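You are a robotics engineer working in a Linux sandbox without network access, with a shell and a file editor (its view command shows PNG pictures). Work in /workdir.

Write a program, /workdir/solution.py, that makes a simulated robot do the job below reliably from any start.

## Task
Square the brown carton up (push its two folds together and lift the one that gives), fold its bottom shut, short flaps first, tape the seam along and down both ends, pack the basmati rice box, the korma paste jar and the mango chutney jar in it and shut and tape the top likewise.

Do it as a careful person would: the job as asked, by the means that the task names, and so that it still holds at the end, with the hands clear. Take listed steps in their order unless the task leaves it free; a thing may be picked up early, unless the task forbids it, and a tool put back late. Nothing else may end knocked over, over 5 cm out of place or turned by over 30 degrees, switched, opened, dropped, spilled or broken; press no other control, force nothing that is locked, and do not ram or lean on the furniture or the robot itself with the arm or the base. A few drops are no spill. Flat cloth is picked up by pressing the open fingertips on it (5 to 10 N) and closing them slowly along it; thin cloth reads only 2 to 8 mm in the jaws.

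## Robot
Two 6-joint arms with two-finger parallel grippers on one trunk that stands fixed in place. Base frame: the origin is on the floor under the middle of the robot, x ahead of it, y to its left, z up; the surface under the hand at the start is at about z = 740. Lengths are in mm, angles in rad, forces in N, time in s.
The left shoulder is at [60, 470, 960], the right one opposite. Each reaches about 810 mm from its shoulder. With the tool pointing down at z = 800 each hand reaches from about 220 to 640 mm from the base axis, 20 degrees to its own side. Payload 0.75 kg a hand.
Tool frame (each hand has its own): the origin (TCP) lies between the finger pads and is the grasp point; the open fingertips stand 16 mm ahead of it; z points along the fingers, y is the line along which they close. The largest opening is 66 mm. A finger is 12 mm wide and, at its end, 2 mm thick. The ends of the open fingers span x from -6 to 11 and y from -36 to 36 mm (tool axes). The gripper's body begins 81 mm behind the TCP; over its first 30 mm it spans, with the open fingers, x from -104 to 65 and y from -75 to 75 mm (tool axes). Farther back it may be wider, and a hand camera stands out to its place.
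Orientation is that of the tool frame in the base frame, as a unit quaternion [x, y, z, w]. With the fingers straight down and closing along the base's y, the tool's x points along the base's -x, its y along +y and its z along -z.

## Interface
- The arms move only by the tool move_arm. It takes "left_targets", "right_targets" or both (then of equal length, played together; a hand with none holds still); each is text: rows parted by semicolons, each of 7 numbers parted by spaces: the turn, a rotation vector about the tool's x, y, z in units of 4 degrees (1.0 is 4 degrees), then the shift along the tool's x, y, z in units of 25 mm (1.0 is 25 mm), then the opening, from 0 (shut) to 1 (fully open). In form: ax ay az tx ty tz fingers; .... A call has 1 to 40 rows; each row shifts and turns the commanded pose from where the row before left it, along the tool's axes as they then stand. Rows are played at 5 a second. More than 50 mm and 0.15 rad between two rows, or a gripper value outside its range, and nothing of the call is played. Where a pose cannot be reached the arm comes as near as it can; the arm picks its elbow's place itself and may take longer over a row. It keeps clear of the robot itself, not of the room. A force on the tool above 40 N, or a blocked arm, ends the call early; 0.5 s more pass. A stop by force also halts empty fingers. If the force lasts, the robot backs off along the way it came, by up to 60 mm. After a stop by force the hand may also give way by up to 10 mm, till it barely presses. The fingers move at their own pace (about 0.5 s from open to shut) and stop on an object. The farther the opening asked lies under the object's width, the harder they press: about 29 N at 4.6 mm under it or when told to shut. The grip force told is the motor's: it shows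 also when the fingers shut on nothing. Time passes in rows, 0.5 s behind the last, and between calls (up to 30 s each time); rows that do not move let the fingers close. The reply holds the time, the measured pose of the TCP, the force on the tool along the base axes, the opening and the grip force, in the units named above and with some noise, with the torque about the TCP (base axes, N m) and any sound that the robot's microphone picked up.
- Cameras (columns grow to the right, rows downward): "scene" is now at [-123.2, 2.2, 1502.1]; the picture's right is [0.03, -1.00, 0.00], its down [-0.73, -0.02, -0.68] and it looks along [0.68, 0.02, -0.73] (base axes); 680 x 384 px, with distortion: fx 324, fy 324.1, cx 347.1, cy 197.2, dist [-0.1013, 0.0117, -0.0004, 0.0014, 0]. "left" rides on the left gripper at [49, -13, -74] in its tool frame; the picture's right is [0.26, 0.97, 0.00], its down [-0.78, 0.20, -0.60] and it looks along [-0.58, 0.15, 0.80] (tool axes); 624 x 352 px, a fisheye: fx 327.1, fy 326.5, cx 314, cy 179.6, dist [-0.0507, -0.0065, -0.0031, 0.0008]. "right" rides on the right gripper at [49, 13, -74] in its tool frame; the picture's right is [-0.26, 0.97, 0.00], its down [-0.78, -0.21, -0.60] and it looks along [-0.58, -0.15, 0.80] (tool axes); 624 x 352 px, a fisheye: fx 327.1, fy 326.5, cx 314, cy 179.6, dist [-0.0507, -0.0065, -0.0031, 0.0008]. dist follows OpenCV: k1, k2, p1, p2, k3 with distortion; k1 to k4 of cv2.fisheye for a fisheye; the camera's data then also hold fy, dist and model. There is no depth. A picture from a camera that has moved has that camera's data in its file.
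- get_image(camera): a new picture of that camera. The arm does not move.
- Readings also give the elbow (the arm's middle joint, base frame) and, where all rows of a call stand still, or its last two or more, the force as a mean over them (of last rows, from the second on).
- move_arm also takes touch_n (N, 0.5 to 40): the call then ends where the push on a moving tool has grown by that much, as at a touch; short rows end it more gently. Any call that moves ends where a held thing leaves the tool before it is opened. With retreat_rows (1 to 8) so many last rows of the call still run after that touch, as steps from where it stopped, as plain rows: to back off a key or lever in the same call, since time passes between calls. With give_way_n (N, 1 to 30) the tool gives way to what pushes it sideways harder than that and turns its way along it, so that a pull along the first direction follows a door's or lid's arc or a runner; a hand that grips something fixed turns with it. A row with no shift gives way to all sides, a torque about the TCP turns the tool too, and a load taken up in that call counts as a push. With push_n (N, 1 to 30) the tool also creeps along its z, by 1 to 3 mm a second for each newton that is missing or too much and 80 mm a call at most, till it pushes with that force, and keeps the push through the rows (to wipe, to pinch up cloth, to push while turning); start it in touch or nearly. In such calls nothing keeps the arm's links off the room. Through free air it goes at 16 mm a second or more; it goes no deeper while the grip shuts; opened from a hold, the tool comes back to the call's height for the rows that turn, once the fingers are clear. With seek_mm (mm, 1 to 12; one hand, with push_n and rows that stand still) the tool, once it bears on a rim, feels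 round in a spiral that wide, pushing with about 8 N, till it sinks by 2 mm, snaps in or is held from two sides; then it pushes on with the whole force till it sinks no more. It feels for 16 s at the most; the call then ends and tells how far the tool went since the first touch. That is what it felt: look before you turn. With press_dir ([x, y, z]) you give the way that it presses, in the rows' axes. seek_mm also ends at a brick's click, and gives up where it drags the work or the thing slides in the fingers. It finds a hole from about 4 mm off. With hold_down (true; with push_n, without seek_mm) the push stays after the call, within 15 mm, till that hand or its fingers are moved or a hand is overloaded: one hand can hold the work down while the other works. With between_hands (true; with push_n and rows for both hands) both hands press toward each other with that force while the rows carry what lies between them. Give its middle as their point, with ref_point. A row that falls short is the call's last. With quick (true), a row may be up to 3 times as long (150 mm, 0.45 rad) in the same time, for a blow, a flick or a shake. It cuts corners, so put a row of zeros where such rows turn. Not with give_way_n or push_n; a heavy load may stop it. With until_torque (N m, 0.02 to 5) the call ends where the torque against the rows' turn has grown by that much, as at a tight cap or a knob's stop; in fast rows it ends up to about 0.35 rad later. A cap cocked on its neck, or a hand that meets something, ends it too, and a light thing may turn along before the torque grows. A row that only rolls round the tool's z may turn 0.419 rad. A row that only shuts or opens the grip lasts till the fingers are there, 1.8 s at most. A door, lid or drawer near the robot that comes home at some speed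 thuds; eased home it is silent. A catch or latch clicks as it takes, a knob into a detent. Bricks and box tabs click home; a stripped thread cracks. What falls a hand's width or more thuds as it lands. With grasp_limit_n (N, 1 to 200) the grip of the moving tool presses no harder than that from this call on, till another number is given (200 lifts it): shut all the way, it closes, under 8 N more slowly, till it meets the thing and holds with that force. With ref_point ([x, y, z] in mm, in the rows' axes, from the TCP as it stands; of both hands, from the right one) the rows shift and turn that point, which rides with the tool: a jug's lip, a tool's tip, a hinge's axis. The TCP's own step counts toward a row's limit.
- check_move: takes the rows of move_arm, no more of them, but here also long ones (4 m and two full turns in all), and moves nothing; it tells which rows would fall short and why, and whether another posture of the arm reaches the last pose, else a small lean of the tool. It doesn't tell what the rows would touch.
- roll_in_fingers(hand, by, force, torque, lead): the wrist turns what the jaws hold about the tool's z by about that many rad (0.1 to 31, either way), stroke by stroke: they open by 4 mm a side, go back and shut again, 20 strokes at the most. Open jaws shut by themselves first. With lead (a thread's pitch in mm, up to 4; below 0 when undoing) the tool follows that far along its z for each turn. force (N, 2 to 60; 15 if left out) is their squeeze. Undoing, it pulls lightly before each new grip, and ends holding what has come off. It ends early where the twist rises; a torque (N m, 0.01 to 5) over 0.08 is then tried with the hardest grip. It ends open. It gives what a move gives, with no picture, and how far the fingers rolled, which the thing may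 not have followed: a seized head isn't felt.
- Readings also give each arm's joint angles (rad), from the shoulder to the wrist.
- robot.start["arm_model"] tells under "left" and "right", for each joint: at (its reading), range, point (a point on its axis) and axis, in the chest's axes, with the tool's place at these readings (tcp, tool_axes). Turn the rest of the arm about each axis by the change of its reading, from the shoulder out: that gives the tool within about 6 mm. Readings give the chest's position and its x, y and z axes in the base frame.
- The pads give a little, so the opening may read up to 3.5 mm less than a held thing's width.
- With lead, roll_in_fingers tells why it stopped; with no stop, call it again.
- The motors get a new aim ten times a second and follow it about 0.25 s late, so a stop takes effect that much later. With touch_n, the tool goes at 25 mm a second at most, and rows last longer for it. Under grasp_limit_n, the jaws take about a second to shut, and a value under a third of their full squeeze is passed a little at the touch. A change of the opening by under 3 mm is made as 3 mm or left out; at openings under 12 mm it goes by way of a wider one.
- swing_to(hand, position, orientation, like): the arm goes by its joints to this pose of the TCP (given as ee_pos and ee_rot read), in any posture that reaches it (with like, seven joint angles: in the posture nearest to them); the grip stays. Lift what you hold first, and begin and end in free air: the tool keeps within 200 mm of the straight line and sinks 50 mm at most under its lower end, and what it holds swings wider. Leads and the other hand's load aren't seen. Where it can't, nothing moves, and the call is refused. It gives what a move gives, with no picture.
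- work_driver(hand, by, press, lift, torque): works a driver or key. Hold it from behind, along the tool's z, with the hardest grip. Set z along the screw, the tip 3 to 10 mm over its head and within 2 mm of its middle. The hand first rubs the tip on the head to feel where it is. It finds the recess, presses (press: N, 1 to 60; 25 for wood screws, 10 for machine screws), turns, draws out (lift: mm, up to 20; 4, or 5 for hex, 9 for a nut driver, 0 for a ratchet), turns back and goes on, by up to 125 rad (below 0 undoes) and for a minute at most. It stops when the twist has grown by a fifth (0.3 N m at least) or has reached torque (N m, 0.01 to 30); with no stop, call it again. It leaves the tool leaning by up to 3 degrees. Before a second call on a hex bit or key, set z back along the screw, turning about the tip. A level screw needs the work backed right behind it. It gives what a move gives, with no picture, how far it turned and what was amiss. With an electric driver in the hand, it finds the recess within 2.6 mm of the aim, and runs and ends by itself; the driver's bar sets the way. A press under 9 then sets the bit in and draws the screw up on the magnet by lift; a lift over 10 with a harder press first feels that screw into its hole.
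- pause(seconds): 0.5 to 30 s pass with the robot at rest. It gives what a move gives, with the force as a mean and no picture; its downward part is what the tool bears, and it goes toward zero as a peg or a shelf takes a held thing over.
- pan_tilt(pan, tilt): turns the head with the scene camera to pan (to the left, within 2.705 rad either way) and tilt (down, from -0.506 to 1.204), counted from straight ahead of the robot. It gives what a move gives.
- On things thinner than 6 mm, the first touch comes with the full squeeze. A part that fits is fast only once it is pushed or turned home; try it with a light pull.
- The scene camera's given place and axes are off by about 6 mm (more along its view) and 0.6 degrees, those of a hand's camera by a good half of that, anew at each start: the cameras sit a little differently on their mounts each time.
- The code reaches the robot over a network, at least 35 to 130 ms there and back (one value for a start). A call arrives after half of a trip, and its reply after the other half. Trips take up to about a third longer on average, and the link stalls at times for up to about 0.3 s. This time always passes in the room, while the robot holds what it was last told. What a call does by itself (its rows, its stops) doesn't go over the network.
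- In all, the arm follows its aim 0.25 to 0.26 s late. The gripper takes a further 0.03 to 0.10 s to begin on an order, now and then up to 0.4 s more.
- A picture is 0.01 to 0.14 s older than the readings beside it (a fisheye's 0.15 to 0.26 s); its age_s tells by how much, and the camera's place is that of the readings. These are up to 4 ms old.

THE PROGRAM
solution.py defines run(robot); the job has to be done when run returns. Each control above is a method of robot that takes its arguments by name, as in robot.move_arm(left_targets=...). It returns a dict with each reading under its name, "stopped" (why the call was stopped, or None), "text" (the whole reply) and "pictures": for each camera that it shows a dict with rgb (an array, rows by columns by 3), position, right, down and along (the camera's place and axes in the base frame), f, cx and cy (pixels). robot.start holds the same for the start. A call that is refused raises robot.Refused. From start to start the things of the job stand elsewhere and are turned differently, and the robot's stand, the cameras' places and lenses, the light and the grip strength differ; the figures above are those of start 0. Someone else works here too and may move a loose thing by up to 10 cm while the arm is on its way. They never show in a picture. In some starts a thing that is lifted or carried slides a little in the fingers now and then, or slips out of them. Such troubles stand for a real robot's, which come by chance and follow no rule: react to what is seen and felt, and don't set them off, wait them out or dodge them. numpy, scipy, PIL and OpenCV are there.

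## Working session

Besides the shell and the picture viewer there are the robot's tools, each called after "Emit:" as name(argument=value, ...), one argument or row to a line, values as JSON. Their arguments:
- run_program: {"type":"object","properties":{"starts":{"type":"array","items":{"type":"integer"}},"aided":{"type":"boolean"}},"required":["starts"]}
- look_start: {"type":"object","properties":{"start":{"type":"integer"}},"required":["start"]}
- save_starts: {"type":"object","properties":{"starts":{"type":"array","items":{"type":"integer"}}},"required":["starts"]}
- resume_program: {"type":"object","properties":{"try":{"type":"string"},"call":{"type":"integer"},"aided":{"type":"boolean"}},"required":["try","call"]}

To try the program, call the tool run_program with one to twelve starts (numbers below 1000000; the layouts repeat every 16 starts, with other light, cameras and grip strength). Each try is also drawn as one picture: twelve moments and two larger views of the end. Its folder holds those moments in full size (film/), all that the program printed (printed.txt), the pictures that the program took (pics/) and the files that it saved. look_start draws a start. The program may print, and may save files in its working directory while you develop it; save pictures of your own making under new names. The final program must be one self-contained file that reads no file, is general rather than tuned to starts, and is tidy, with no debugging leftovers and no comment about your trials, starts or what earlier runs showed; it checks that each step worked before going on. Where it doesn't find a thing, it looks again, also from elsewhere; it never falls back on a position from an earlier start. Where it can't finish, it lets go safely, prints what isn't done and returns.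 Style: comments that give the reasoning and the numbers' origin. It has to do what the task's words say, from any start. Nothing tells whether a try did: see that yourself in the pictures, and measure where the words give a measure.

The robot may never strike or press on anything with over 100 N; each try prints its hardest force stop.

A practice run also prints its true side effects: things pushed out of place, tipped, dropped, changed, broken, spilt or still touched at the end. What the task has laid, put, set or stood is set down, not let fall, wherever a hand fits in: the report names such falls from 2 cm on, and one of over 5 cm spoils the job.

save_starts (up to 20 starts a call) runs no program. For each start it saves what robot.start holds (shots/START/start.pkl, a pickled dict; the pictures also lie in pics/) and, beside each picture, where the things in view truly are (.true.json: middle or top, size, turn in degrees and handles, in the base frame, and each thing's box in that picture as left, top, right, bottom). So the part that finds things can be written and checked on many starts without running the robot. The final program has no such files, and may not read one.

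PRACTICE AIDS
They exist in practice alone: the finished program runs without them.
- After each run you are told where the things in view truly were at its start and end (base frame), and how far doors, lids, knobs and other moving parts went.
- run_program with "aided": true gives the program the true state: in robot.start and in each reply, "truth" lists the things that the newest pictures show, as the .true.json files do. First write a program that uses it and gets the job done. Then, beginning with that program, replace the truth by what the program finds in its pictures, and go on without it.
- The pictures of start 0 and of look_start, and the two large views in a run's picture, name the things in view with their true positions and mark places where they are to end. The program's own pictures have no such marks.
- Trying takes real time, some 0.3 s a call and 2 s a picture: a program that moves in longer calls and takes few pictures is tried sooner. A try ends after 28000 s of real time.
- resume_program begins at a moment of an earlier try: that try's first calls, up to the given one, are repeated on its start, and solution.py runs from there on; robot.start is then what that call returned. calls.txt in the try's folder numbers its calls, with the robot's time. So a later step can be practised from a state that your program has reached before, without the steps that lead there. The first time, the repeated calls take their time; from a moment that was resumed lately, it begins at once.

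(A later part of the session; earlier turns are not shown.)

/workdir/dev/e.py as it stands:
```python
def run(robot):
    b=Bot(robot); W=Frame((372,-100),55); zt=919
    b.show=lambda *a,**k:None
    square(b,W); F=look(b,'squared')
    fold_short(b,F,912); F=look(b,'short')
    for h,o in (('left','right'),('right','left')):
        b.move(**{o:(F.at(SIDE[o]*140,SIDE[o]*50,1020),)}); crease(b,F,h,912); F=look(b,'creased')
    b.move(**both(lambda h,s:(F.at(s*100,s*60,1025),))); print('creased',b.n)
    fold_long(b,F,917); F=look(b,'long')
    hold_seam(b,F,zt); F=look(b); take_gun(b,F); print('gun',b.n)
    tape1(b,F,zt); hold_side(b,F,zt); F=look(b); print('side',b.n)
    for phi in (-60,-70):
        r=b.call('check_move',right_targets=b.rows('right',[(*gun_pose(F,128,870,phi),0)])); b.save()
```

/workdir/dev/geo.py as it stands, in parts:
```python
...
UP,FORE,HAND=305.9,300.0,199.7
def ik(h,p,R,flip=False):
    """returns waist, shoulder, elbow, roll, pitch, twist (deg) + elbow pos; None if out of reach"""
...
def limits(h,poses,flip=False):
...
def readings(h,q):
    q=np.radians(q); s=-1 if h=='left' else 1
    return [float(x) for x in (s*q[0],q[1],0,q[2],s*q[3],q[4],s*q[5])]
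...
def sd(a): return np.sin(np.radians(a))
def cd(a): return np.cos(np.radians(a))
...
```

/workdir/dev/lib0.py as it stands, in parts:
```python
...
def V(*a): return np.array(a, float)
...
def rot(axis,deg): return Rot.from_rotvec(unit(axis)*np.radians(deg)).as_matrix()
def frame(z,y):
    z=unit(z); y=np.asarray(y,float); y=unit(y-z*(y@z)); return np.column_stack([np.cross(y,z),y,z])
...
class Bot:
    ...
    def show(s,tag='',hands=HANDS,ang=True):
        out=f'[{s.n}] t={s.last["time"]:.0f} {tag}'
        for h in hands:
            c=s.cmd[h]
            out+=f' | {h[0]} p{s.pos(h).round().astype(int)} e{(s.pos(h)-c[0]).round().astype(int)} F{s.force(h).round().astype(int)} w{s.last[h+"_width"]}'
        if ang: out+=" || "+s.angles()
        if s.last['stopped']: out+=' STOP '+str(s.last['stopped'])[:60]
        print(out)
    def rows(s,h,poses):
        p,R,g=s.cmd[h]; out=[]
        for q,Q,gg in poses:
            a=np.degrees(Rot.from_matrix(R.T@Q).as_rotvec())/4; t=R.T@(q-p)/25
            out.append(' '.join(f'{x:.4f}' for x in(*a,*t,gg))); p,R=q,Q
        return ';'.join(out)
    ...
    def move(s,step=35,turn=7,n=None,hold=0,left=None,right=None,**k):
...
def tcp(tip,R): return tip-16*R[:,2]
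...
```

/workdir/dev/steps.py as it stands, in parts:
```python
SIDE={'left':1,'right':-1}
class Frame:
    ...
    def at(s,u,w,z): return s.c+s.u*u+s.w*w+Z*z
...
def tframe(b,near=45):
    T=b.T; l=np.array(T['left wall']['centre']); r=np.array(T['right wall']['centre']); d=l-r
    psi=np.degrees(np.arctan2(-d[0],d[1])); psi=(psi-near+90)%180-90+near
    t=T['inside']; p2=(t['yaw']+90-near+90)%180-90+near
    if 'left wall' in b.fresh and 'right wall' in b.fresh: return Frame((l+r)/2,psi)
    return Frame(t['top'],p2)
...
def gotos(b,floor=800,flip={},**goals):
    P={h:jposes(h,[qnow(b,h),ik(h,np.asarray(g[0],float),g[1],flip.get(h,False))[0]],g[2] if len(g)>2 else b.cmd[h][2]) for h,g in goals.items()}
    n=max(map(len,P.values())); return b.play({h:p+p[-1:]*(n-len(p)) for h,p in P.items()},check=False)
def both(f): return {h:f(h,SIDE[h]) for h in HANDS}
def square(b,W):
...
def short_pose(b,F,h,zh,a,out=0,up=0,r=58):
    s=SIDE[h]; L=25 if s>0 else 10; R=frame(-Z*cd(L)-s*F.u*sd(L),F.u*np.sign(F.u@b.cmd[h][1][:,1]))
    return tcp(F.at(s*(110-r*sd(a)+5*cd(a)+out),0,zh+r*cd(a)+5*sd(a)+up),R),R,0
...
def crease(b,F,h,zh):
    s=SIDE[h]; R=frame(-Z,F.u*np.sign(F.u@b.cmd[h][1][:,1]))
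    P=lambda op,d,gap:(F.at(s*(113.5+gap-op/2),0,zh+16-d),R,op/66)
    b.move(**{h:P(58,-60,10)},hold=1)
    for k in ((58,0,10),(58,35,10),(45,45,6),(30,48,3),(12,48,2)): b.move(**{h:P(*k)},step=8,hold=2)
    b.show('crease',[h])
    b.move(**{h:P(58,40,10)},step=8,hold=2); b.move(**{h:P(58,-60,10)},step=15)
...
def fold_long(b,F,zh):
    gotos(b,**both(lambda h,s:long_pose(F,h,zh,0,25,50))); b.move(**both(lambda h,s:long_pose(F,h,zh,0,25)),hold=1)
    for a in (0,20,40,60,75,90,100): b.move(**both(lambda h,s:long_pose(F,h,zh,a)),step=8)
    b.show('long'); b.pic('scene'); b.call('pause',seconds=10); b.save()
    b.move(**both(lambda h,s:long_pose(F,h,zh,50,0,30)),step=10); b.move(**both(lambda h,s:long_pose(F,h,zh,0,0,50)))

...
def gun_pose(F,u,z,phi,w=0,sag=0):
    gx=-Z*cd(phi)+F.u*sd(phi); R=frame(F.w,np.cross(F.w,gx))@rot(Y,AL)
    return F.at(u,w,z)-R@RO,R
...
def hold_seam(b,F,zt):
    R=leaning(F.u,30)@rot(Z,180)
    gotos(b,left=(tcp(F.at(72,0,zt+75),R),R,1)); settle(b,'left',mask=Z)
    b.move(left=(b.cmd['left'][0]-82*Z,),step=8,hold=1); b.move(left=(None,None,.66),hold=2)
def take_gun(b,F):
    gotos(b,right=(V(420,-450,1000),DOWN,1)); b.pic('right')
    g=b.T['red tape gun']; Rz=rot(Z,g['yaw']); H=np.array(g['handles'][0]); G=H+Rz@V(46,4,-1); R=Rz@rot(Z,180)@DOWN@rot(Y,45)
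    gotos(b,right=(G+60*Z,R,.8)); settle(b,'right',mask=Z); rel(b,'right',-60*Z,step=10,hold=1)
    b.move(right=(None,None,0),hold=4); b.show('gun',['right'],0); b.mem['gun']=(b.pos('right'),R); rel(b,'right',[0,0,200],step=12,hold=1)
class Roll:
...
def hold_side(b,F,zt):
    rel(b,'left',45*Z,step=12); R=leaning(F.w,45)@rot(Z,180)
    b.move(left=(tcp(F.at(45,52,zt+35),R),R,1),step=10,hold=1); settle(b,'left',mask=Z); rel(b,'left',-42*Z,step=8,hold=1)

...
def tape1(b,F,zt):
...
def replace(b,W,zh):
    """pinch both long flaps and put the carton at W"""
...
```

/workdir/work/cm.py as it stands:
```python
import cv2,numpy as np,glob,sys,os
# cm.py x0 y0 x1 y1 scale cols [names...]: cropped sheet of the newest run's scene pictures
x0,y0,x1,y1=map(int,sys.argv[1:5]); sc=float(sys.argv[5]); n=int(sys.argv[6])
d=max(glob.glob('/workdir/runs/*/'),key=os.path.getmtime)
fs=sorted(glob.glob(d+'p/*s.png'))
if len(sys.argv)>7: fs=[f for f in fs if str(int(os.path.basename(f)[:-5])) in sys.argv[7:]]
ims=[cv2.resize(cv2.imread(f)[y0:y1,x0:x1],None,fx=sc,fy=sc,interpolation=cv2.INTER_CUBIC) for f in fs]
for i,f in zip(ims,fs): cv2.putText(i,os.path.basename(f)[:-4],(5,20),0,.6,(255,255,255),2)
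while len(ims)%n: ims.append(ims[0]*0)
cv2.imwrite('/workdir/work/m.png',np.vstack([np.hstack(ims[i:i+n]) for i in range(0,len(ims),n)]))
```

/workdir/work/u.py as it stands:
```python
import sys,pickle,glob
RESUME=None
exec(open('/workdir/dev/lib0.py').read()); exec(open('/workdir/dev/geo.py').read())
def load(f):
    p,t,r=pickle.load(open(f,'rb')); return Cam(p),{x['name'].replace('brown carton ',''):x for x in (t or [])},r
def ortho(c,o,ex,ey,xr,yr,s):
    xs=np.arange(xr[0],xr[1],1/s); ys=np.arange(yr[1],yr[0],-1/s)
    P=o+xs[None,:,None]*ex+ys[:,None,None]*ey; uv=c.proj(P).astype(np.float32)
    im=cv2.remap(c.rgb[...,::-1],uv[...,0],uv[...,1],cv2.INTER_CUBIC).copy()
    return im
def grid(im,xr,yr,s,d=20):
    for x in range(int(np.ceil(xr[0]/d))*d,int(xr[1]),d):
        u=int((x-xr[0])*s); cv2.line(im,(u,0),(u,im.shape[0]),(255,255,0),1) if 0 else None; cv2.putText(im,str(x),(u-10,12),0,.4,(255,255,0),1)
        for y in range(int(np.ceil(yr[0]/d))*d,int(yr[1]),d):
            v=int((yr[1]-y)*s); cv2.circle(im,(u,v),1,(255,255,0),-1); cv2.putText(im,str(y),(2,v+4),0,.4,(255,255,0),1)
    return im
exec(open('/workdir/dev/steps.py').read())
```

Emit:
resume_program(
  try="026_start10",
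  call=53,
  aided=true,
)

```text
start 10: the program ran to its end; ended at 95 s after 14 calls; force stops 0; side effects: none; picture: runs/060_start10/film.png
truly, at the start (base frame, mm): brown carton middle [445.0, -55.0, 742.0], turned -90.0 degrees; basmati rice box middle [572.0, 280.0, 773.0], turned 40.0 degrees; brown carton inside top [400.0, -55.0, 818.0], turned -90.0 degrees; korma paste jar middle [610.0, 165.0, 773.0], turned 123.0 degrees; mango chutney jar middle [447.0, 241.0, 773.0], turned -113.0 degrees; brown carton left bottom flap middle [360.0, -20.0, 748.0], turned to 0.0 degrees (shut 90.0, open 0.0); brown carton front bottom flap middle [356.0, -55.0, 742.0], turned to 0.0 degrees (shut 90.0, open 0.0); lid middle [447.0, 241.0, 802.0], turned -113.0 degrees; brown carton left wall middle [445.0, -20.0, 748.0], turned to 2.0 degrees (shut 90.0, open 0.0); brown carton back bottom flap middle [356.0, -205.0, 751.0], turned to 0.0 degrees (shut 90.0, open 0.0); brown carton back wall middle [445.0, -205.0, 751.0], turned to 178.0 degrees (shut 90.0, open 0.0); brown carton left top flap middle [530.0, -20.0, 748.0], turned to 0.0 degrees (shut 90.0, open 0.0); brown carton front top flap middle [534.0, -55.0, 742.0], turned to 0.0 degrees (shut 90.0, open 0.0); gold star middle [445.0, 395.0, 777.0], turned -90.0 degrees; brown carton back top flap middle [534.0, -205.0, 751.0], turned to 0.0 degrees (shut 90.0, open 0.0); wooden bead middle [380.0, 456.0, 752.0], turned 90.0 degrees
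truly, at the end (base frame, mm): brown carton middle [316.0, -163.0, 866.0], turned -33.0 degrees; basmati rice box middle [572.0, 280.0, 773.0], turned 40.0 degrees; brown carton inside top [358.0, -98.0, 911.0], turned -33.0 degrees; korma paste jar middle [610.0, 165.0, 773.0], turned 123.0 degrees; mango chutney jar middle [447.0, 241.0, 773.0], turned -113.0 degrees; brown carton right bottom flap middle [456.0, -162.0, 951.0], turned to 0.5 degrees (shut 90.0, open 0.0); brown carton left bottom flap middle [268.0, -41.0, 951.0], turned to -0.5 degrees (shut 90.0, open 0.0); brown carton right wall middle [457.0, -162.0, 866.0], turned to 85.3 degrees (shut 90.0, open 0.0); brown carton left wall middle [268.0, -41.0, 866.0], turned to 85.3 degrees (shut 90.0, open 0.0); brown carton back bottom flap middle [409.0, -40.0, 955.0], turned to 0.1 degrees (shut 90.0, open 0.0); brown carton front bottom flap middle [316.0, -163.0, 955.0], turned to -0.5 degrees (shut 90.0, open 0.0); brown carton back wall middle [409.0, -40.0, 866.0], turned to 94.7 degrees (shut 90.0, open 0.0); brown carton right top flap middle [456.0, -162.0, 782.0], turned to 0.9 degrees (shut 90.0, open 0.0); brown carton left top flap middle [268.0, -41.0, 782.0], turned to -1.4 degrees (shut 90.0, open 0.0); brown carton back top flap middle [409.0, -41.0, 778.0], turned to 0.2 degrees (shut 90.0, open 0.0); brown carton front top flap middle [317.0, -162.0, 778.0], turned to 1.3 degrees (shut 90.0, open 0.0)
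truly, parts that move: brown carton left bottom flap turns from 90 (shut) to 0 (open) degrees: 0 at the start, -2.6 to 1.8 on the way, -0.5 at the end; brown carton front bottom flap turns from 90 (shut) to 0 (open) degrees: 0 at the start, -0.5 to 0 on the way, -0.5 at the end; brown carton left wall turns from 90 (shut) to 0 (open) degrees: 2 at the start, 2 to 130.4 on the way, 85.3 at the end; brown carton back bottom flap turns from 90 (shut) to 0 (open) degrees: 0 at the start, 0 to 1.2 on the way, 0.1 at the end; brown carton back wall turns from 90 (shut) to 0 (open) degrees: 178 at the start, 49.6 to 178 on the way, 94.7 at the end; brown carton left top flap turns from 90 (shut) to 0 (open) degrees: 0 at the start, -1.9 to 0 on the way, -1.4 at the end; brown carton front top flap turns from 90 (shut) to 0 (open) degrees: 0 at the start, 0 to 3.8 on the way, 1.3 at the end; brown carton back top flap turns from 90 (shut) to 0 (open) degrees: 0 at the start, -0.4 to 0.3 on the way, 0.2 at the end
```

```bash
cd /workdir; cat $(ls -dt runs/*/ | head -1)log.txt
```

```text
Traceback (most recent call last):
  File "solution.py", line 371, in run
    try: _run(robot)
         ~~~~^^^^^^^
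  File "solution.py", line 357, in run
    square(b,W); F=look(b,'squared')
    ~~~~~~^^^^^
  File "solution.py", line 230, in square
    b.move(**both(lambda h,s:(None,None,.6)),hold=3); b.move(**both(lambda h,s:(b.cmd[h][0]+45*Z,)),step=12,hold=1)
                                                      ~~~~~~^^^^^^^^^^^^^^^^^^^^^^^^^^^^^^^^^^^^^^^^^^^^^^^^^^^^^^^
  File "solution.py", line 81, in move
    return s.play(plans,**k)
           ~~~~~~^^^^^^^^^^^
  File "solution.py", line 54, in play
    if bad and check: raise RuntimeError(f'{h} path: {bad}')
                      ^^^^^^^^^^^^^^^^^^^^^^^^^^^^^^^^^^^^^^
RuntimeError: left path: row 2 too far [ 281.9  -36.9 1000.5]
```

```bash
cd /workdir; python3 - <<'E'
s=open('dev/steps.py').read()
s=s.replace("def both(f):","""def easy(h,p,R,axis=None,L=578):
    S=V(60,470*SIDE[h],960)
    if axis is None: axis=np.cross(-R[:,2],S-p)
    far=lambda Q:np.linalg.norm(p-HAND*Q[:,2]-S)
    for a in range(0,60):
        Q=min((rot(axis,a)@R,rot(axis,-a)@R),key=far)
        if far(Q)<=L: break
    return p,Q
def both(f):""")
s=s.replace("b.move(**both(lambda h,s:(b.cmd[h][0]+45*Z,)),step=12,hold=1)","b.move(**both(lambda h,s:easy(h,b.cmd[h][0]+45*Z,b.cmd[h][1],b.cmd[h][1][:,1])),step=12,hold=1)")
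s=s.replace("R=frame(-Z*cd(L)-s*F.u*sd(L),F.u*np.sign(F.u@b.cmd[h][1][:,1]))","R=frame(-Z*cd(L)-s*F.u*sd(L),F.u*np.sign(F.u@b.cmd[h][1][:,1])); R=R if s>0 else rot(F.u,-18)@R")
s=s.replace("P=lambda op,d,gap:(F.at(s*(113.5+gap-op/2),0,zh+16-d),R,op/66)","P=lambda op,d,gap:(*easy(h,F.at(s*(113.5+gap-op/2),0,zh+16-d),R,F.u,585),op/66)")
open('dev/steps.py','w').write(s)
E
sed -i 's/W=Frame((372,-100),55)/W=Frame((364,-78),56)/' dev/e.py
sed -i 's/b.move(\*\*{o:(F.at(SIDE\[o\]\*140,SIDE\[o\]\*50,1020),)})/b.move(**{o:easy(o,F.at(SIDE[o]*140,SIDE[o]*70,1020),b.cmd[o][1])})/; s/b.move(\*\*both(lambda h,s:(F.at(s\*100,s\*60,1025),)))/b.move(**both(lambda h,s:easy(h,F.at(s*100,s*60,1025),b.cmd[h][1])))/' dev/e.py
cat > work/dry.py <<'E'
"""kinematic dry run of dev/e.py: the arms go exactly where told, the truth stays as given"""
import sys
exec(open('/workdir/work/u.py').read())
class Dry(Bot):
    def __init__(s,run,call):
        s.__dict__.update(pickle.load(open(glob.glob(f'/workdir/runs/{run}*/state/{call}.pkl')[0],'rb'))); s.fresh=[]
    def save(s): pass
    def pic(s,c): s.n+=1
    def call(s,name,**k): s.n+=1; return dict(stopped=None,text='')
    def play(s,plans,check=True,**k):
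        for h,p in plans.items():
            bad=limits(h,[s.cmd[h]]+p,s.last[h+'_joint angles'][5]<0)
            if bad and check: raise RuntimeError(f'{h} path: {bad}')
            s.cmd[h]=list(p[-1]); q=ik(h,*p[-1][:2],s.last[h+'_joint angles'][5]<0)[0]
            s.last[h+'_ee_pos']=p[-1][0].copy(); s.last[h+'_ee_rot']=Rot.from_matrix(p[-1][1]).as_quat(); s.last[h+'_joint angles']=readings(h,q)
        s.n+=1; return dict(stopped=None,text='')
E
cat > work/t.py <<'E'
exec(open('/workdir/work/dry.py').read())
exec(open('/workdir/dev/e.py').read())
Bot=lambda r:Dry('026',53)
FF=Frame((355,-75),58)
def look(b,tag=''): return FF
def calib(b,F): pass
Roll.say=lambda *a,**k:None
run(None); print('ok')
E
python3 work/t.py; python3 -c "
exec(open('/workdir/work/u.py').read())
F=Frame((0,0),0); print(rot(F.u,-18)@V(0,0,1))"
```

```text
[-0.3  0.   1. ]Traceback (most recent call last):
  File "/workdir/work/t.py", line 8, in <module>
    run(None); print('ok')
    ~~~^^^^^^
  File "<string>", line 4, in run
  File "<string>", line 29, in square
AttributeError: 'Dry' object has no attribute 'T'
```

```bash
cd /workdir; python3 - <<'E'
s=open('work/t.py').read()
s=s.replace("Bot=lambda r:Dry('026',53)","""def Bot(r):
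    b=Dry('026',53); b.T=load(sorted(glob.glob('runs/060*/p/*.pkl'))[0])[1]; b.T['red tape gun']=dict(yaw=11,handles=[[318,-552,770]]); b.fresh=list(b.T); return b""")
open('work/t.py','w').write(s)
E
python3 work/t.py
```

```text
Traceback (most recent call last):
  File "/workdir/work/t.py", line 9, in <module>
    run(None); print('ok')
    ~~~^^^^^^
  File "<string>", line 4, in run
  File "<string>", line 33, in square
  File "<string>", line 17, in gotos
TypeError: 'NoneType' object is not subscriptable
```

```bash
cd /workdir; python3 - <<'E'
s=open('work/t.py').read()
s=s.replace("b.fresh=list(b.T); return b","""b.fresh=list(b.T); fs=sorted(glob.glob('runs/060*/p/*.pkl'))
    def pic(c):
        if fs: b.T.update(load(fs.pop(0))[1])
    b.pic=pic; return b""")
open('work/t.py','w').write(s)
E
python3 work/t.py
```

```text
creased 95
gun 115
side 129
ok
```

```bash
cd /workdir; ./mk dev/e.py 026 53
```

```text
(no output)
```

Emit:
resume_program(
  try="026_start10",
  call=53,
  aided=true,
)

```text
start 10: the program ran to its end; ended at 238 s after 101 calls; force stops 1, the hardest at 46 N; side effects: kit carton back bottom is still touched; kit gun is still touched; picture: runs/061_start10/film.png
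truly, at the start (base frame, mm): brown carton middle [445.0, -55.0, 742.0], turned -90.0 degrees; basmati rice box middle [572.0, 280.0, 773.0], turned 40.0 degrees; brown carton inside top [400.0, -55.0, 818.0], turned -90.0 degrees; korma paste jar middle [610.0, 165.0, 773.0], turned 123.0 degrees; mango chutney jar middle [447.0, 241.0, 773.0], turned -113.0 degrees; brown carton left bottom flap middle [360.0, -20.0, 748.0], turned to 0.0 degrees (shut 90.0, open 0.0); brown carton front bottom flap middle [356.0, -55.0, 742.0], turned to 0.0 degrees (shut 90.0, open 0.0); lid middle [447.0, 241.0, 802.0], turned -113.0 degrees; brown carton left wall middle [445.0, -20.0, 748.0], turned to 2.0 degrees (shut 90.0, open 0.0); brown carton back bottom flap middle [356.0, -205.0, 751.0], turned to 0.0 degrees (shut 90.0, open 0.0); brown carton back wall middle [445.0, -205.0, 751.0], turned to 178.0 degrees (shut 90.0, open 0.0); brown carton left top flap middle [530.0, -20.0, 748.0], turned to 0.0 degrees (shut 90.0, open 0.0); brown carton front top flap middle [534.0, -55.0, 742.0], turned to 0.0 degrees (shut 90.0, open 0.0); gold star middle [445.0, 395.0, 777.0], turned -90.0 degrees; brown carton back top flap middle [534.0, -205.0, 751.0], turned to 0.0 degrees (shut 90.0, open 0.0); wooden bead middle [380.0, 456.0, 752.0], turned 90.0 degrees
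truly, at the end (base frame, mm): brown carton middle [309.0, -95.0, 866.0], turned -41.0 degrees; basmati rice box middle [572.0, 280.0, 773.0], turned 40.0 degrees; brown carton inside top [359.0, -36.0, 911.0], turned -41.0 degrees; korma paste jar middle [610.0, 165.0, 773.0], turned 123.0 degrees; mango chutney jar middle [447.0, 241.0, 773.0], turned -113.0 degrees; brown carton back bottom flap middle [387.0, -9.0, 916.0], turned to 90.3 degrees (shut 90.0, open 0.0); red tape gun middle [406.0, -69.0, 1066.0], turned 136.0 degrees; brown carton left bottom flap middle [304.0, 10.0, 913.0], turned to 90.0 degrees (shut 90.0, open 0.0); brown carton back wall middle [412.0, 19.0, 866.0], turned to 91.4 degrees (shut 90.0, open 0.0); brown carton front bottom flap middle [334.0, -66.0, 917.0], turned to 90.3 degrees (shut 90.0, open 0.0); brown carton left wall middle [276.0, 36.0, 866.0], turned to 88.6 degrees (shut 90.0, open 0.0); brown carton right bottom flap middle [417.0, -85.0, 913.0], turned to 90.0 degrees (shut 90.0, open 0.0); brown carton back top flap middle [408.0, 15.0, 777.0], turned to 8.3 degrees (shut 90.0, open 0.0); brown carton right wall middle [445.0, -111.0, 866.0], turned to 88.6 degrees (shut 90.0, open 0.0); brown carton left top flap middle [275.0, 35.0, 781.0], turned to -0.3 degrees (shut 90.0, open 0.0); brown carton front top flap middle [309.0, -95.0, 778.0], turned to 0.7 degrees (shut 90.0, open 0.0)
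truly, parts that move: brown carton left bottom flap turns from 90 (shut) to 0 (open) degrees: 0 at the start, -2.6 to 167.7 on the way, 90 at the end; brown carton front bottom flap turns from 90 (shut) to 0 (open) degrees: 0 at the start, -6.6 to 90.3 on the way, 90.3 at the end; brown carton left wall turns from 90 (shut) to 0 (open) degrees: 2 at the start, 2 to 130.9 on the way, 88.6 at the end; brown carton back bottom flap turns from 90 (shut) to 0 (open) degrees: 0 at the start, -4.2 to 90.3 on the way, 90.3 at the end; brown carton back wall turns from 90 (shut) to 0 (open) degrees: 178 at the start, 49.1 to 178 on the way, 91.4 at the end; brown carton left top flap turns from 90 (shut) to 0 (open) degrees: 0 at the start, -1.9 to 0 on the way, -0.3 at the end; brown carton front top flap turns from 90 (shut) to 0 (open) degrees: 0 at the start, -9.7 to 3.8 on the way, 0.7 at the end; brown carton back top flap turns from 90 (shut) to 0 (open) degrees: 0 at the start, -0.4 to 18.9 on the way, 8.3 at the end
```

```bash
cd /workdir; cat $(ls -dt runs/*/ | head -1)log.txt
```

```text
   squared c[353.5 -77.5] psi57.8 btf=1 ftf=1 ltf=-1 lw=86 rtf=1 rw=86
   short c[344.  -83.5] psi51.7 bbf=-2 btf=1 fbf=-2 ftf=1 lbf=58 ltf=-1 lw=87 rbf=67 rtf=1 rw=87
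   creased c[344.5 -75.5] psi54.8 bbf=-1 btf=1 fbf=-2 ftf=1 lbf=106 ltf=-1 lw=87 rbf=65 rtf=1 rw=87
   creased c[366. -39.] psi50.5 bbf=-1 btf=5 fbf=2 lbf=88 lw=87 rbf=93 rtf=-1 rw=87
creased 101
   long c[359.5 -42. ] psi50.6 bbf=53 btf=5 fbf=50 ftf=2 lbf=88 lw=88 rbf=88 rtf=-1 rw=88
    c[363.5 -37. ] psi50.6 bbf=90 btf=9 fbf=90 ftf=-1 lbf=90 lw=88 rbf=90 rtf=-1 rw=88
gun 128
RO [183.8  27.2   4.5]
133 start read [-147.    -2.3  863.1] [  3.   0. -11.] 21.6      phi 23 roller u-146 w-1 z864 (C w2 H w4)  box [  1.8  -0.2 911. ] 51.0
135 wall read [-118.8   -1.1  867.6] [20.  1. -4.] 22.0      phi 18 roller u-123 w-3 z865 (C w-2 H w-1)  box [  1.8  -0.2 911. ] 51.0
    >> heard: rip
139 over read [-88.4   1.9 940.1] [ -1.   1. -11.] 22.0      phi 19 roller u-97 w3 z935 (C w6 H w8)  box [  1.8  -0.2 911. ] 51.0
142 down read [-88.9   4.9 931.4] [14.  8.  4.] 22.0      phi 5 roller u-95 w8 z934 (C w8 H w8)  box [  1.8  -0.2 911. ] 51.0
144 -104 read [-101.1    3.4  931.2] [7. 4. 0.] 21.6      phi 6 roller u-104 w7 z934 (C w5 H w4)  box [  1.8  -0.2 911. ] 51.0
    >> heard: rip, rip
146 -45 read [-49.8   1.4 929.8] [11.  7.  5.] 21.6      phi 6 roller u-52 w5 z934 (C w3 H w1)  box [  1.8  -0.2 911. ] 51.0
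    >> heard: rip, rip
148 15 read [ 14.6   1.  928.4] [10.  7.  5.] 21.6      phi 5 roller u12 w6 z933 (C w3 H w1)  box [  1.8  -0.2 911. ] 51.0
    c[360.5 -37.5] psi49.0 bbf=90 btf=8 fbf=90 ftf=1 lbf=90 lw=89 rtf=-1 rw=89
side 152
    >> every row is in reach
    >> right hand would fall short: row 1 (row 1: joint 2 at its end (1 is at the shoulder); short by 13.0 mm and 0.052 rad; no clear posture reaches the last pose from here; it does with the tool turned by [0.07, 0.262, 0.454] rad about the base axes)
```

```bash
cd /workdir; ls runs/061_start10/p/*.png | head -4; cat >> dev/steps.py <<'E'
def poke_pose(F,h,zh,u,z,lean):
    s=SIDE[h]; x=rot(Z,45)@(-s*F.u); R=rot(F.w,-s*lean)@frame(-Z,np.cross(-Z,x))
    return (*easy(h,tcp(F.at(s*u,0,zh+z),R),R,L=585),0)
def fold_short2(b,F,zh):
    gotos(b,**both(lambda h,s:poke_pose(F,h,zh,140,100,10)))
    for k in ((140,50,10),(75,45,20),(62,0,20),(72,-28,12),(103,-35,0),(75,-20,10),(75,95,15)):
        b.move(**both(lambda h,s:poke_pose(F,h,zh,*k)),step=8,turn=4,hold=2 if k[0]==103 else 0); b.pic('scene'); b.show(k); print('      ',tframe(b))
E
cat > dev/e.py <<'E'
def run(robot):
    b=Bot(robot); zt=919; F=look(b)
    fold_short2(b,F,912); F=look(b,'short')
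E
cat > work/t.py <<'E'
exec(open('/workdir/work/dry.py').read())
exec(open('/workdir/dev/e.py').read())
def Bot(r):
    b=Dry('061',68); b.fresh=list(b.T); return b
run(None); print('ok')
E
python3 work/t.py | cut -c1-120;  ./mk dev/e.py 061 68
```

```text
runs/061_start10/p/054s.png
runs/061_start10/p/059s.png
runs/061_start10/p/069s.png
runs/061_start10/p/080s.png
    c[353.5 -77.5] psi57.8 btf=1 ftf=1 ltf=-1 lw=86 rtf=1 rw=86
[72] t=96 (140, 50, 10) | l p[233  -1 978] e[0 0 0] F[ 2 -4 -6] w39.2 | r p[ 474 -154  978] e[0 0 0] F[-14 -12  -6] w39.
       c[353.5 -77.5] psi57.8
[74] t=96 (75, 45, 20) | l p[285 -35 972] e[0 0 0] F[ 2 -4 -6] w39.2 | r p[ 422 -120  972] e[0 0 0] F[-14 -12  -6] w39.2
       c[353.5 -77.5] psi57.8
[76] t=96 (62, 0, 20) | l p[296 -42 927] e[0 0 0] F[ 2 -4 -6] w39.2 | r p[ 411 -113  927] e[0 0 0] F[-14 -12  -6] w39.2 
       c[353.5 -77.5] psi57.8
[78] t=96 (72, -28, 12) | l p[290 -37 900] e[0 0 0] F[ 2 -4 -6] w39.2 | r p[ 417 -118  900] e[0 0 0] F[-14 -12  -6] w39.
       c[353.5 -77.5] psi57.8
[80] t=96 (103, -35, 0) | l p[266 -23 893] e[0 0 0] F[ 2 -4 -6] w39.2 | r p[ 441 -132  893] e[0 0 0] F[-14 -12  -6] w39.
       c[353.5 -77.5] psi57.8
[82] t=96 (75, -20, 10) | l p[288 -36 908] e[0 0 0] F[ 2 -4 -6] w39.2 | r p[ 419 -119  908] e[0 0 0] F[-14 -12  -6] w39.
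       c[353.5 -77.5] psi57.8
[84] t=96 (75, 95, 15) | l p[ 287  -35 1022] e[0 0 0] F[ 2 -4 -6] w39.2 | r p[ 420 -120 1022] e[0 0 0] F[-14 -12  -6] w3
       c[353.5 -77.5] psi57.8
   short c[353.5 -77.5] psi57.8 btf=1 ftf=1 ltf=-1 lw=86 rtf=1 rw=86
ok
```

Emit:
resume_program(
  try="061_start10",
  call=68,
  aided=true,
)

```text
start 10: the program ran to its end; ended at 120 s after 17 calls; force stops 1, the hardest at 42 N; side effects: none; picture: runs/062_start10/film.png
truly, at the start (base frame, mm): brown carton middle [445.0, -55.0, 742.0], turned -90.0 degrees; basmati rice box middle [572.0, 280.0, 773.0], turned 40.0 degrees; brown carton inside top [400.0, -55.0, 818.0], turned -90.0 degrees; korma paste jar middle [610.0, 165.0, 773.0], turned 123.0 degrees; mango chutney jar middle [447.0, 241.0, 773.0], turned -113.0 degrees; brown carton left bottom flap middle [360.0, -20.0, 748.0], turned to 0.0 degrees (shut 90.0, open 0.0); brown carton front bottom flap middle [356.0, -55.0, 742.0], turned to 0.0 degrees (shut 90.0, open 0.0); lid middle [447.0, 241.0, 802.0], turned -113.0 degrees; brown carton left wall middle [445.0, -20.0, 748.0], turned to 2.0 degrees (shut 90.0, open 0.0); brown carton back bottom flap middle [356.0, -205.0, 751.0], turned to 0.0 degrees (shut 90.0, open 0.0); brown carton back wall middle [445.0, -205.0, 751.0], turned to 178.0 degrees (shut 90.0, open 0.0); brown carton left top flap middle [530.0, -20.0, 748.0], turned to 0.0 degrees (shut 90.0, open 0.0); brown carton front top flap middle [534.0, -55.0, 742.0], turned to 0.0 degrees (shut 90.0, open 0.0); gold star middle [445.0, 395.0, 777.0], turned -90.0 degrees; brown carton back top flap middle [534.0, -205.0, 751.0], turned to 0.0 degrees (shut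 90.0, open 0.0); wooden bead middle [380.0, 456.0, 752.0], turned 90.0 degrees
truly, at the end (base frame, mm): brown carton middle [296.0, -132.0, 866.0], turned -33.0 degrees; basmati rice box middle [572.0, 280.0, 773.0], turned 40.0 degrees; brown carton inside top [338.0, -67.0, 911.0], turned -33.0 degrees; korma paste jar middle [610.0, 165.0, 773.0], turned 123.0 degrees; mango chutney jar middle [447.0, 241.0, 773.0], turned -113.0 degrees; brown carton left bottom flap middle [278.0, -30.0, 922.0], turned to 76.3 degrees (shut 90.0, open 0.0); brown carton right bottom flap middle [404.0, -109.0, 921.0], turned to 78.7 degrees (shut 90.0, open 0.0); brown carton front bottom flap middle [292.0, -137.0, 955.0], turned to -10.5 degrees (shut 90.0, open 0.0); brown carton back bottom flap middle [387.0, -6.0, 955.0], turned to -1.9 degrees (shut 90.0, open 0.0); brown carton left wall middle [248.0, -8.0, 866.0], turned to 87.1 degrees (shut 90.0, open 0.0); brown carton right wall middle [434.0, -131.0, 866.0], turned to 87.1 degrees (shut 90.0, open 0.0); brown carton back wall middle [386.0, -7.0, 866.0], turned to 92.9 degrees (shut 90.0, open 0.0); brown carton left top flap middle [247.0, -8.0, 781.0], turned to -0.1 degrees (shut 90.0, open 0.0); brown carton right top flap middle [434.0, -131.0, 781.0], turned to -0.1 degrees (shut 90.0, open 0.0); brown carton front top flap middle [296.0, -131.0, 778.0], turned to 1.1 degrees (shut 90.0, open 0.0); brown carton back top flap middle [384.0, -10.0, 778.0], turned to 5.5 degrees (shut 90.0, open 0.0)
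truly, parts that move: brown carton left bottom flap turns from 90 (shut) to 0 (open) degrees: 0 at the start, -2.6 to 145 on the way, 76.3 at the end; brown carton front bottom flap turns from 90 (shut) to 0 (open) degrees: 0 at the start, -20.3 to 0 on the way, -10.5 at the end; brown carton left wall turns from 90 (shut) to 0 (open) degrees: 2 at the start, 2 to 130.9 on the way, 87.1 at the end; brown carton back bottom flap turns from 90 (shut) to 0 (open) degrees: 0 at the start, -9.5 to 1.2 on the way, -1.9 at the end; brown carton back wall turns from 90 (shut) to 0 (open) degrees: 178 at the start, 49.1 to 178 on the way, 92.9 at the end; brown carton left top flap turns from 90 (shut) to 0 (open) degrees: 0 at the start, -1.9 to 0 on the way, -0.1 at the end; brown carton front top flap turns from 90 (shut) to 0 (open) degrees: 0 at the start, -1.1 to 3.8 on the way, 1.1 at the end; brown carton back top flap turns from 90 (shut) to 0 (open) degrees: 0 at the start, -0.4 to 10 on the way, 5.5 at the end
```

```bash
cd /workdir; cat $(ls -dt runs/*/ | head -1)log.txt; python3 work/cm.py 200 120 520 384 1.3 4
```

```text
    c[353.5 -77.5] psi57.8 btf=1 ftf=1 ltf=-1 lw=86 rtf=1 rw=86
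[72] t=107 (140, 50, 10) | l p[231  -1 975] e[-1  0 -3] F[  4 -12   2] w0.0 | r p[ 470 -156  977] e[-5 -2 -1] F[2 0 3] w0.0 || btf=1 ftf=1 ltf=-1 lw=86 rtf=1 rw=86
       c[353.5 -77.5] psi57.8
[74] t=109 (75, 45, 20) | l p[263 -36 972] e[-22  -2  -1] F[-10  17  -1] w0.0 | r p[ 439 -144  963] e[ 18 -24  -9] F[23  7  5] w0.0 || bbf=-1 fbf=-5 ftf=2 lbf=36 ltf=-1 lw=79 rbf=18 rtf=1 rw=79
       c[345.5 -80.5] psi57.8
[76] t=111 (62, 0, 20) | l p[276 -48 952] e[-20  -7  24] F[-9  7 19] w0.0 | r p[ 432 -138  949] e[ 22 -24  22] F[14 -3 24] w0.0 || bbf=-10 btf=1 fbf=-20 ftf=1 lbf=64 ltf=-1 lw=78 rbf=47 rtf=1 rw=78
       c[345.5 -80.5] psi58.5
[78] t=112 (72, -28, 12) | l p[288 -44 948] e[0 0 0] F[  6 -12   5] w0.0 | r p[ 437 -135  946] e[0 0 0] F[-4 -5  0] w0.0 || bbf=-6 btf=6 fbf=-12 ftf=-1 lbf=69 ltf=-1 lw=84 rbf=57 rtf=1 rw=84 STOP stopped in row 4 (right hand): the force on the tool passed 
       c[353.5 -78. ] psi58.7
[80] t=115 (103, -35, 0) | l p[270 -26 904] e[ 3 -3 11] F[3 0 8] w0.0 | r p[ 428 -116  903] e[-13  16  10] F[ 0  4 14] w0.0 || bbf=-2 btf=10 fbf=-10 lbf=145 lw=86 rbf=149 rw=86
       c[349.5 -69.5] psi57.8
[82] t=116 (75, -20, 10) | l p[285 -37 900] e[-2 -1 -7] F[  7 -14   0] w0.0 | r p[ 412 -113  910] e[-7  6  2] F[-12  -9  -2] w0.0 || bbf=-2 btf=6 fbf=-10 ftf=1 lbf=128 lw=87 rbf=125 rw=87
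       c[346.5 -72.5] psi57.4
[84] t=120 (75, 95, 15) | l p[ 282  -36 1009] e[ -4   0 -13] F[ 1 -4 -4] w0.0 | r p[ 416 -115 1024] e[-5  5  2] F[-15 -12  -7] w0.0 || bbf=-2 btf=6 fbf=-10 ftf=1 lbf=76 lw=87 rbf=79 rw=87
       c[341.  -69.5] psi56.5
   short c[341.  -69.5] psi56.5 bbf=-2 btf=6 fbf=-10 ftf=1 lbf=76 lw=87 rbf=79 rw=87
```

View /workdir/work/m.png

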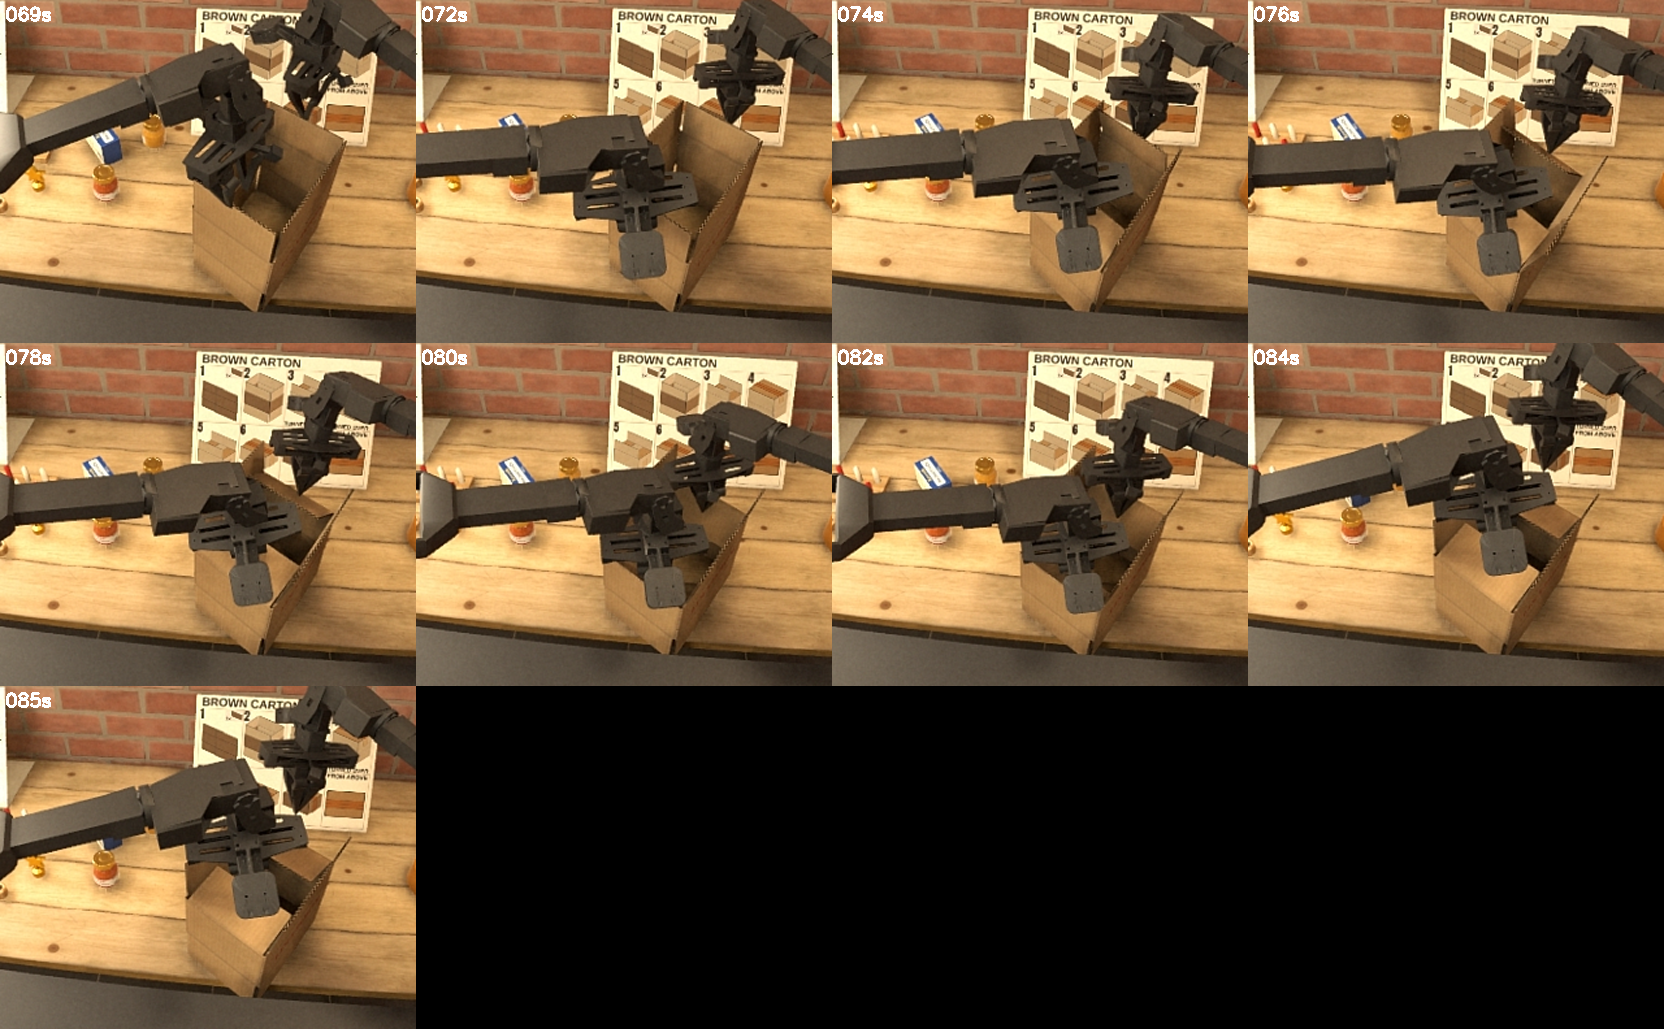

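```bash
cd /workdir; python3 work/cm.py 330 130 500 300 3.2 3 72 74 76 78 80 85
```

```text
(no output)
```

View /workdir/work/m.png

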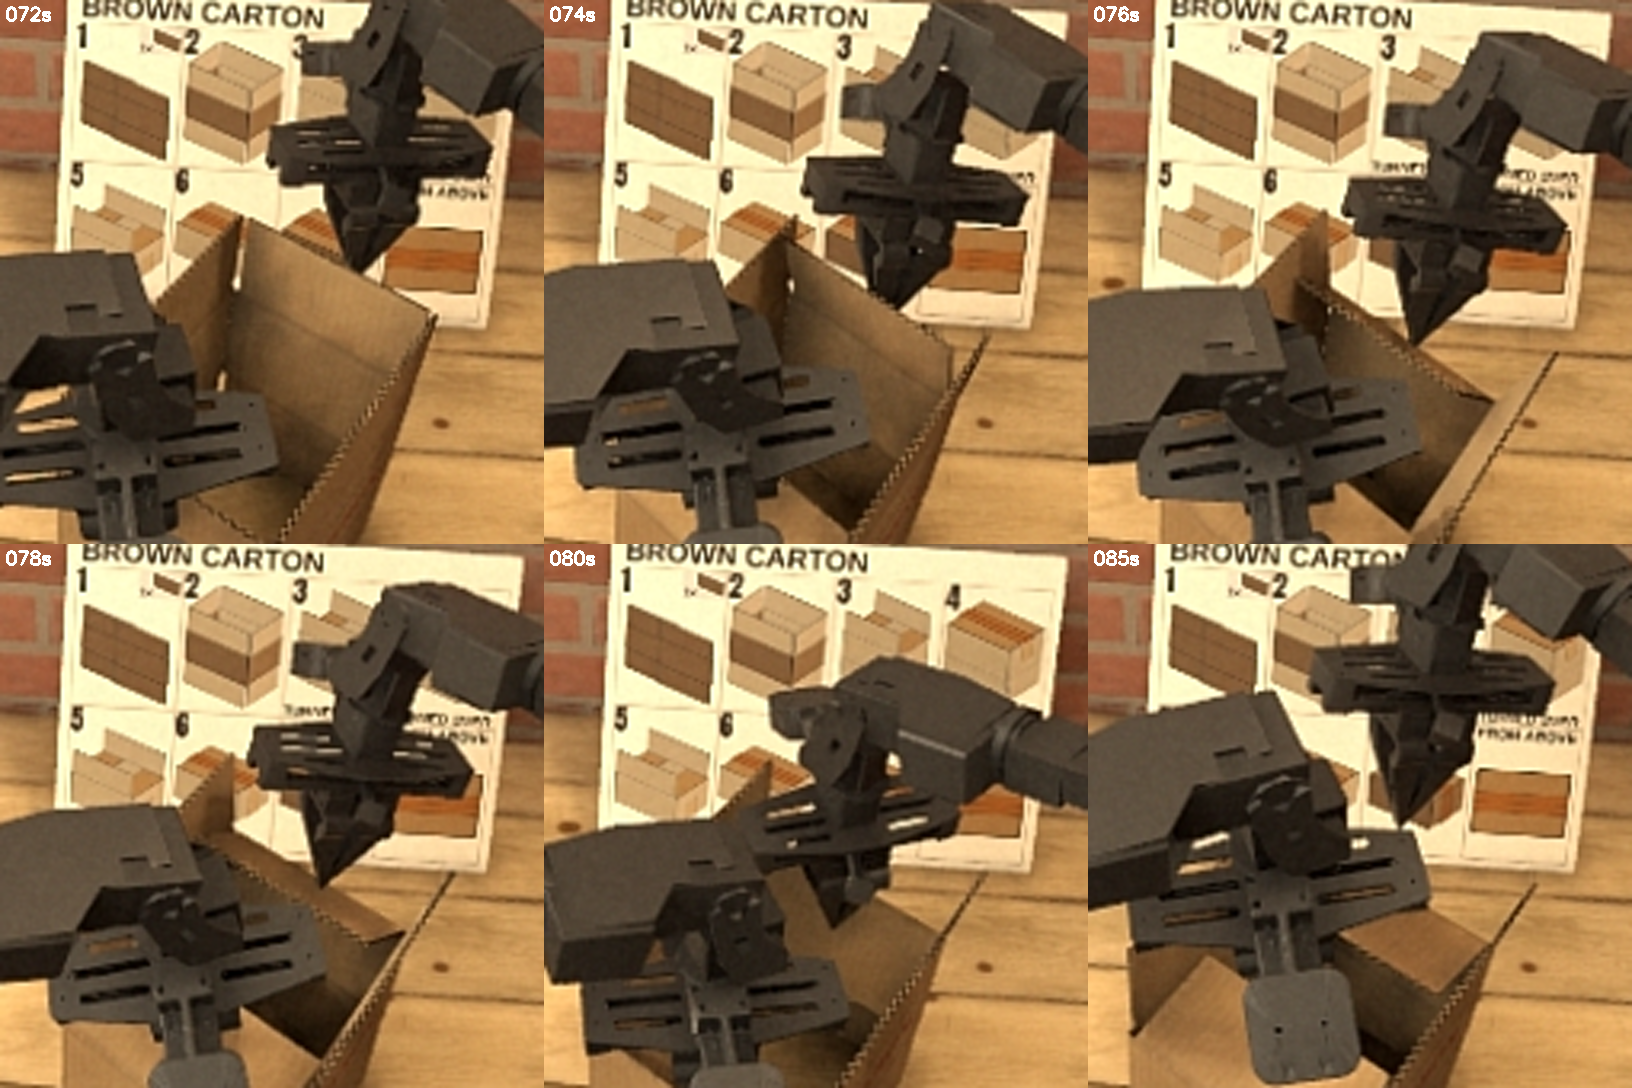

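```bash
cd /workdir; cat >> dev/steps.py <<'E'
def fold_short2(b,F,zh):
    arc=lambda a,r,lean:(110-r*sd(a)+6*cd(a),r*cd(a)+6*sd(a),lean)
    gotos(b,**both(lambda h,s:poke_pose(F,h,zh,140,105,15)))
    go=lambda k,hold=0:b.move(**both(lambda h,s:poke_pose(F,h,zh,*k)),step=8,turn=4,hold=hold)
    go((140,64,20))
    for k in ((20,64,20),(45,62,20),(70,60,20),(95,58,20),(120,55,14),(145,50,6),(165,46,0),(190,46,0)):
        go(arc(*k),2 if k[0]==190 else 0)
        if k[0] in (45,95,145,190): b.pic('scene'); b.show(k); print('      ',tframe(b))
    for k in (arc(150,46,4),arc(115,50,12),(65,30,15),(75,95,15)): go(k)
E
cat > dev/e.py <<'E'
def run(robot):
    b=Bot(robot); zt=919; F=look(b)
    fold_short2(b,F,912); F=look(b,'short'); print(b.n)
    b.show=lambda *a,**k:None
    fold_long(b,F,917); F=look(b,'long')
    hold_seam(b,F,zt); F=look(b); take_gun(b,F); print('gun',b.n)
    tape1(b,F,zt); hold_side(b,F,zt); F=look(b); print('side',b.n)
    for phi in (-60,-70):
        r=b.call('check_move',right_targets=b.rows('right',[(*gun_pose(F,128,870,phi),0)])); b.save()
E
cat > work/t.py <<'E'
exec(open('/workdir/work/dry.py').read())
exec(open('/workdir/dev/e.py').read())
def Bot(r):
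    b=Dry('061',68); b.fresh=list(b.T); b.T['red tape gun']=dict(yaw=11,handles=[[318,-552,770]]); return b
def calib(b,F): pass
Roll.say=lambda *a,**k:None
run(None); print('ok')
E
python3 work/t.py | tail -1;  ./mk dev/e.py 061 68
```

```text
ok
```

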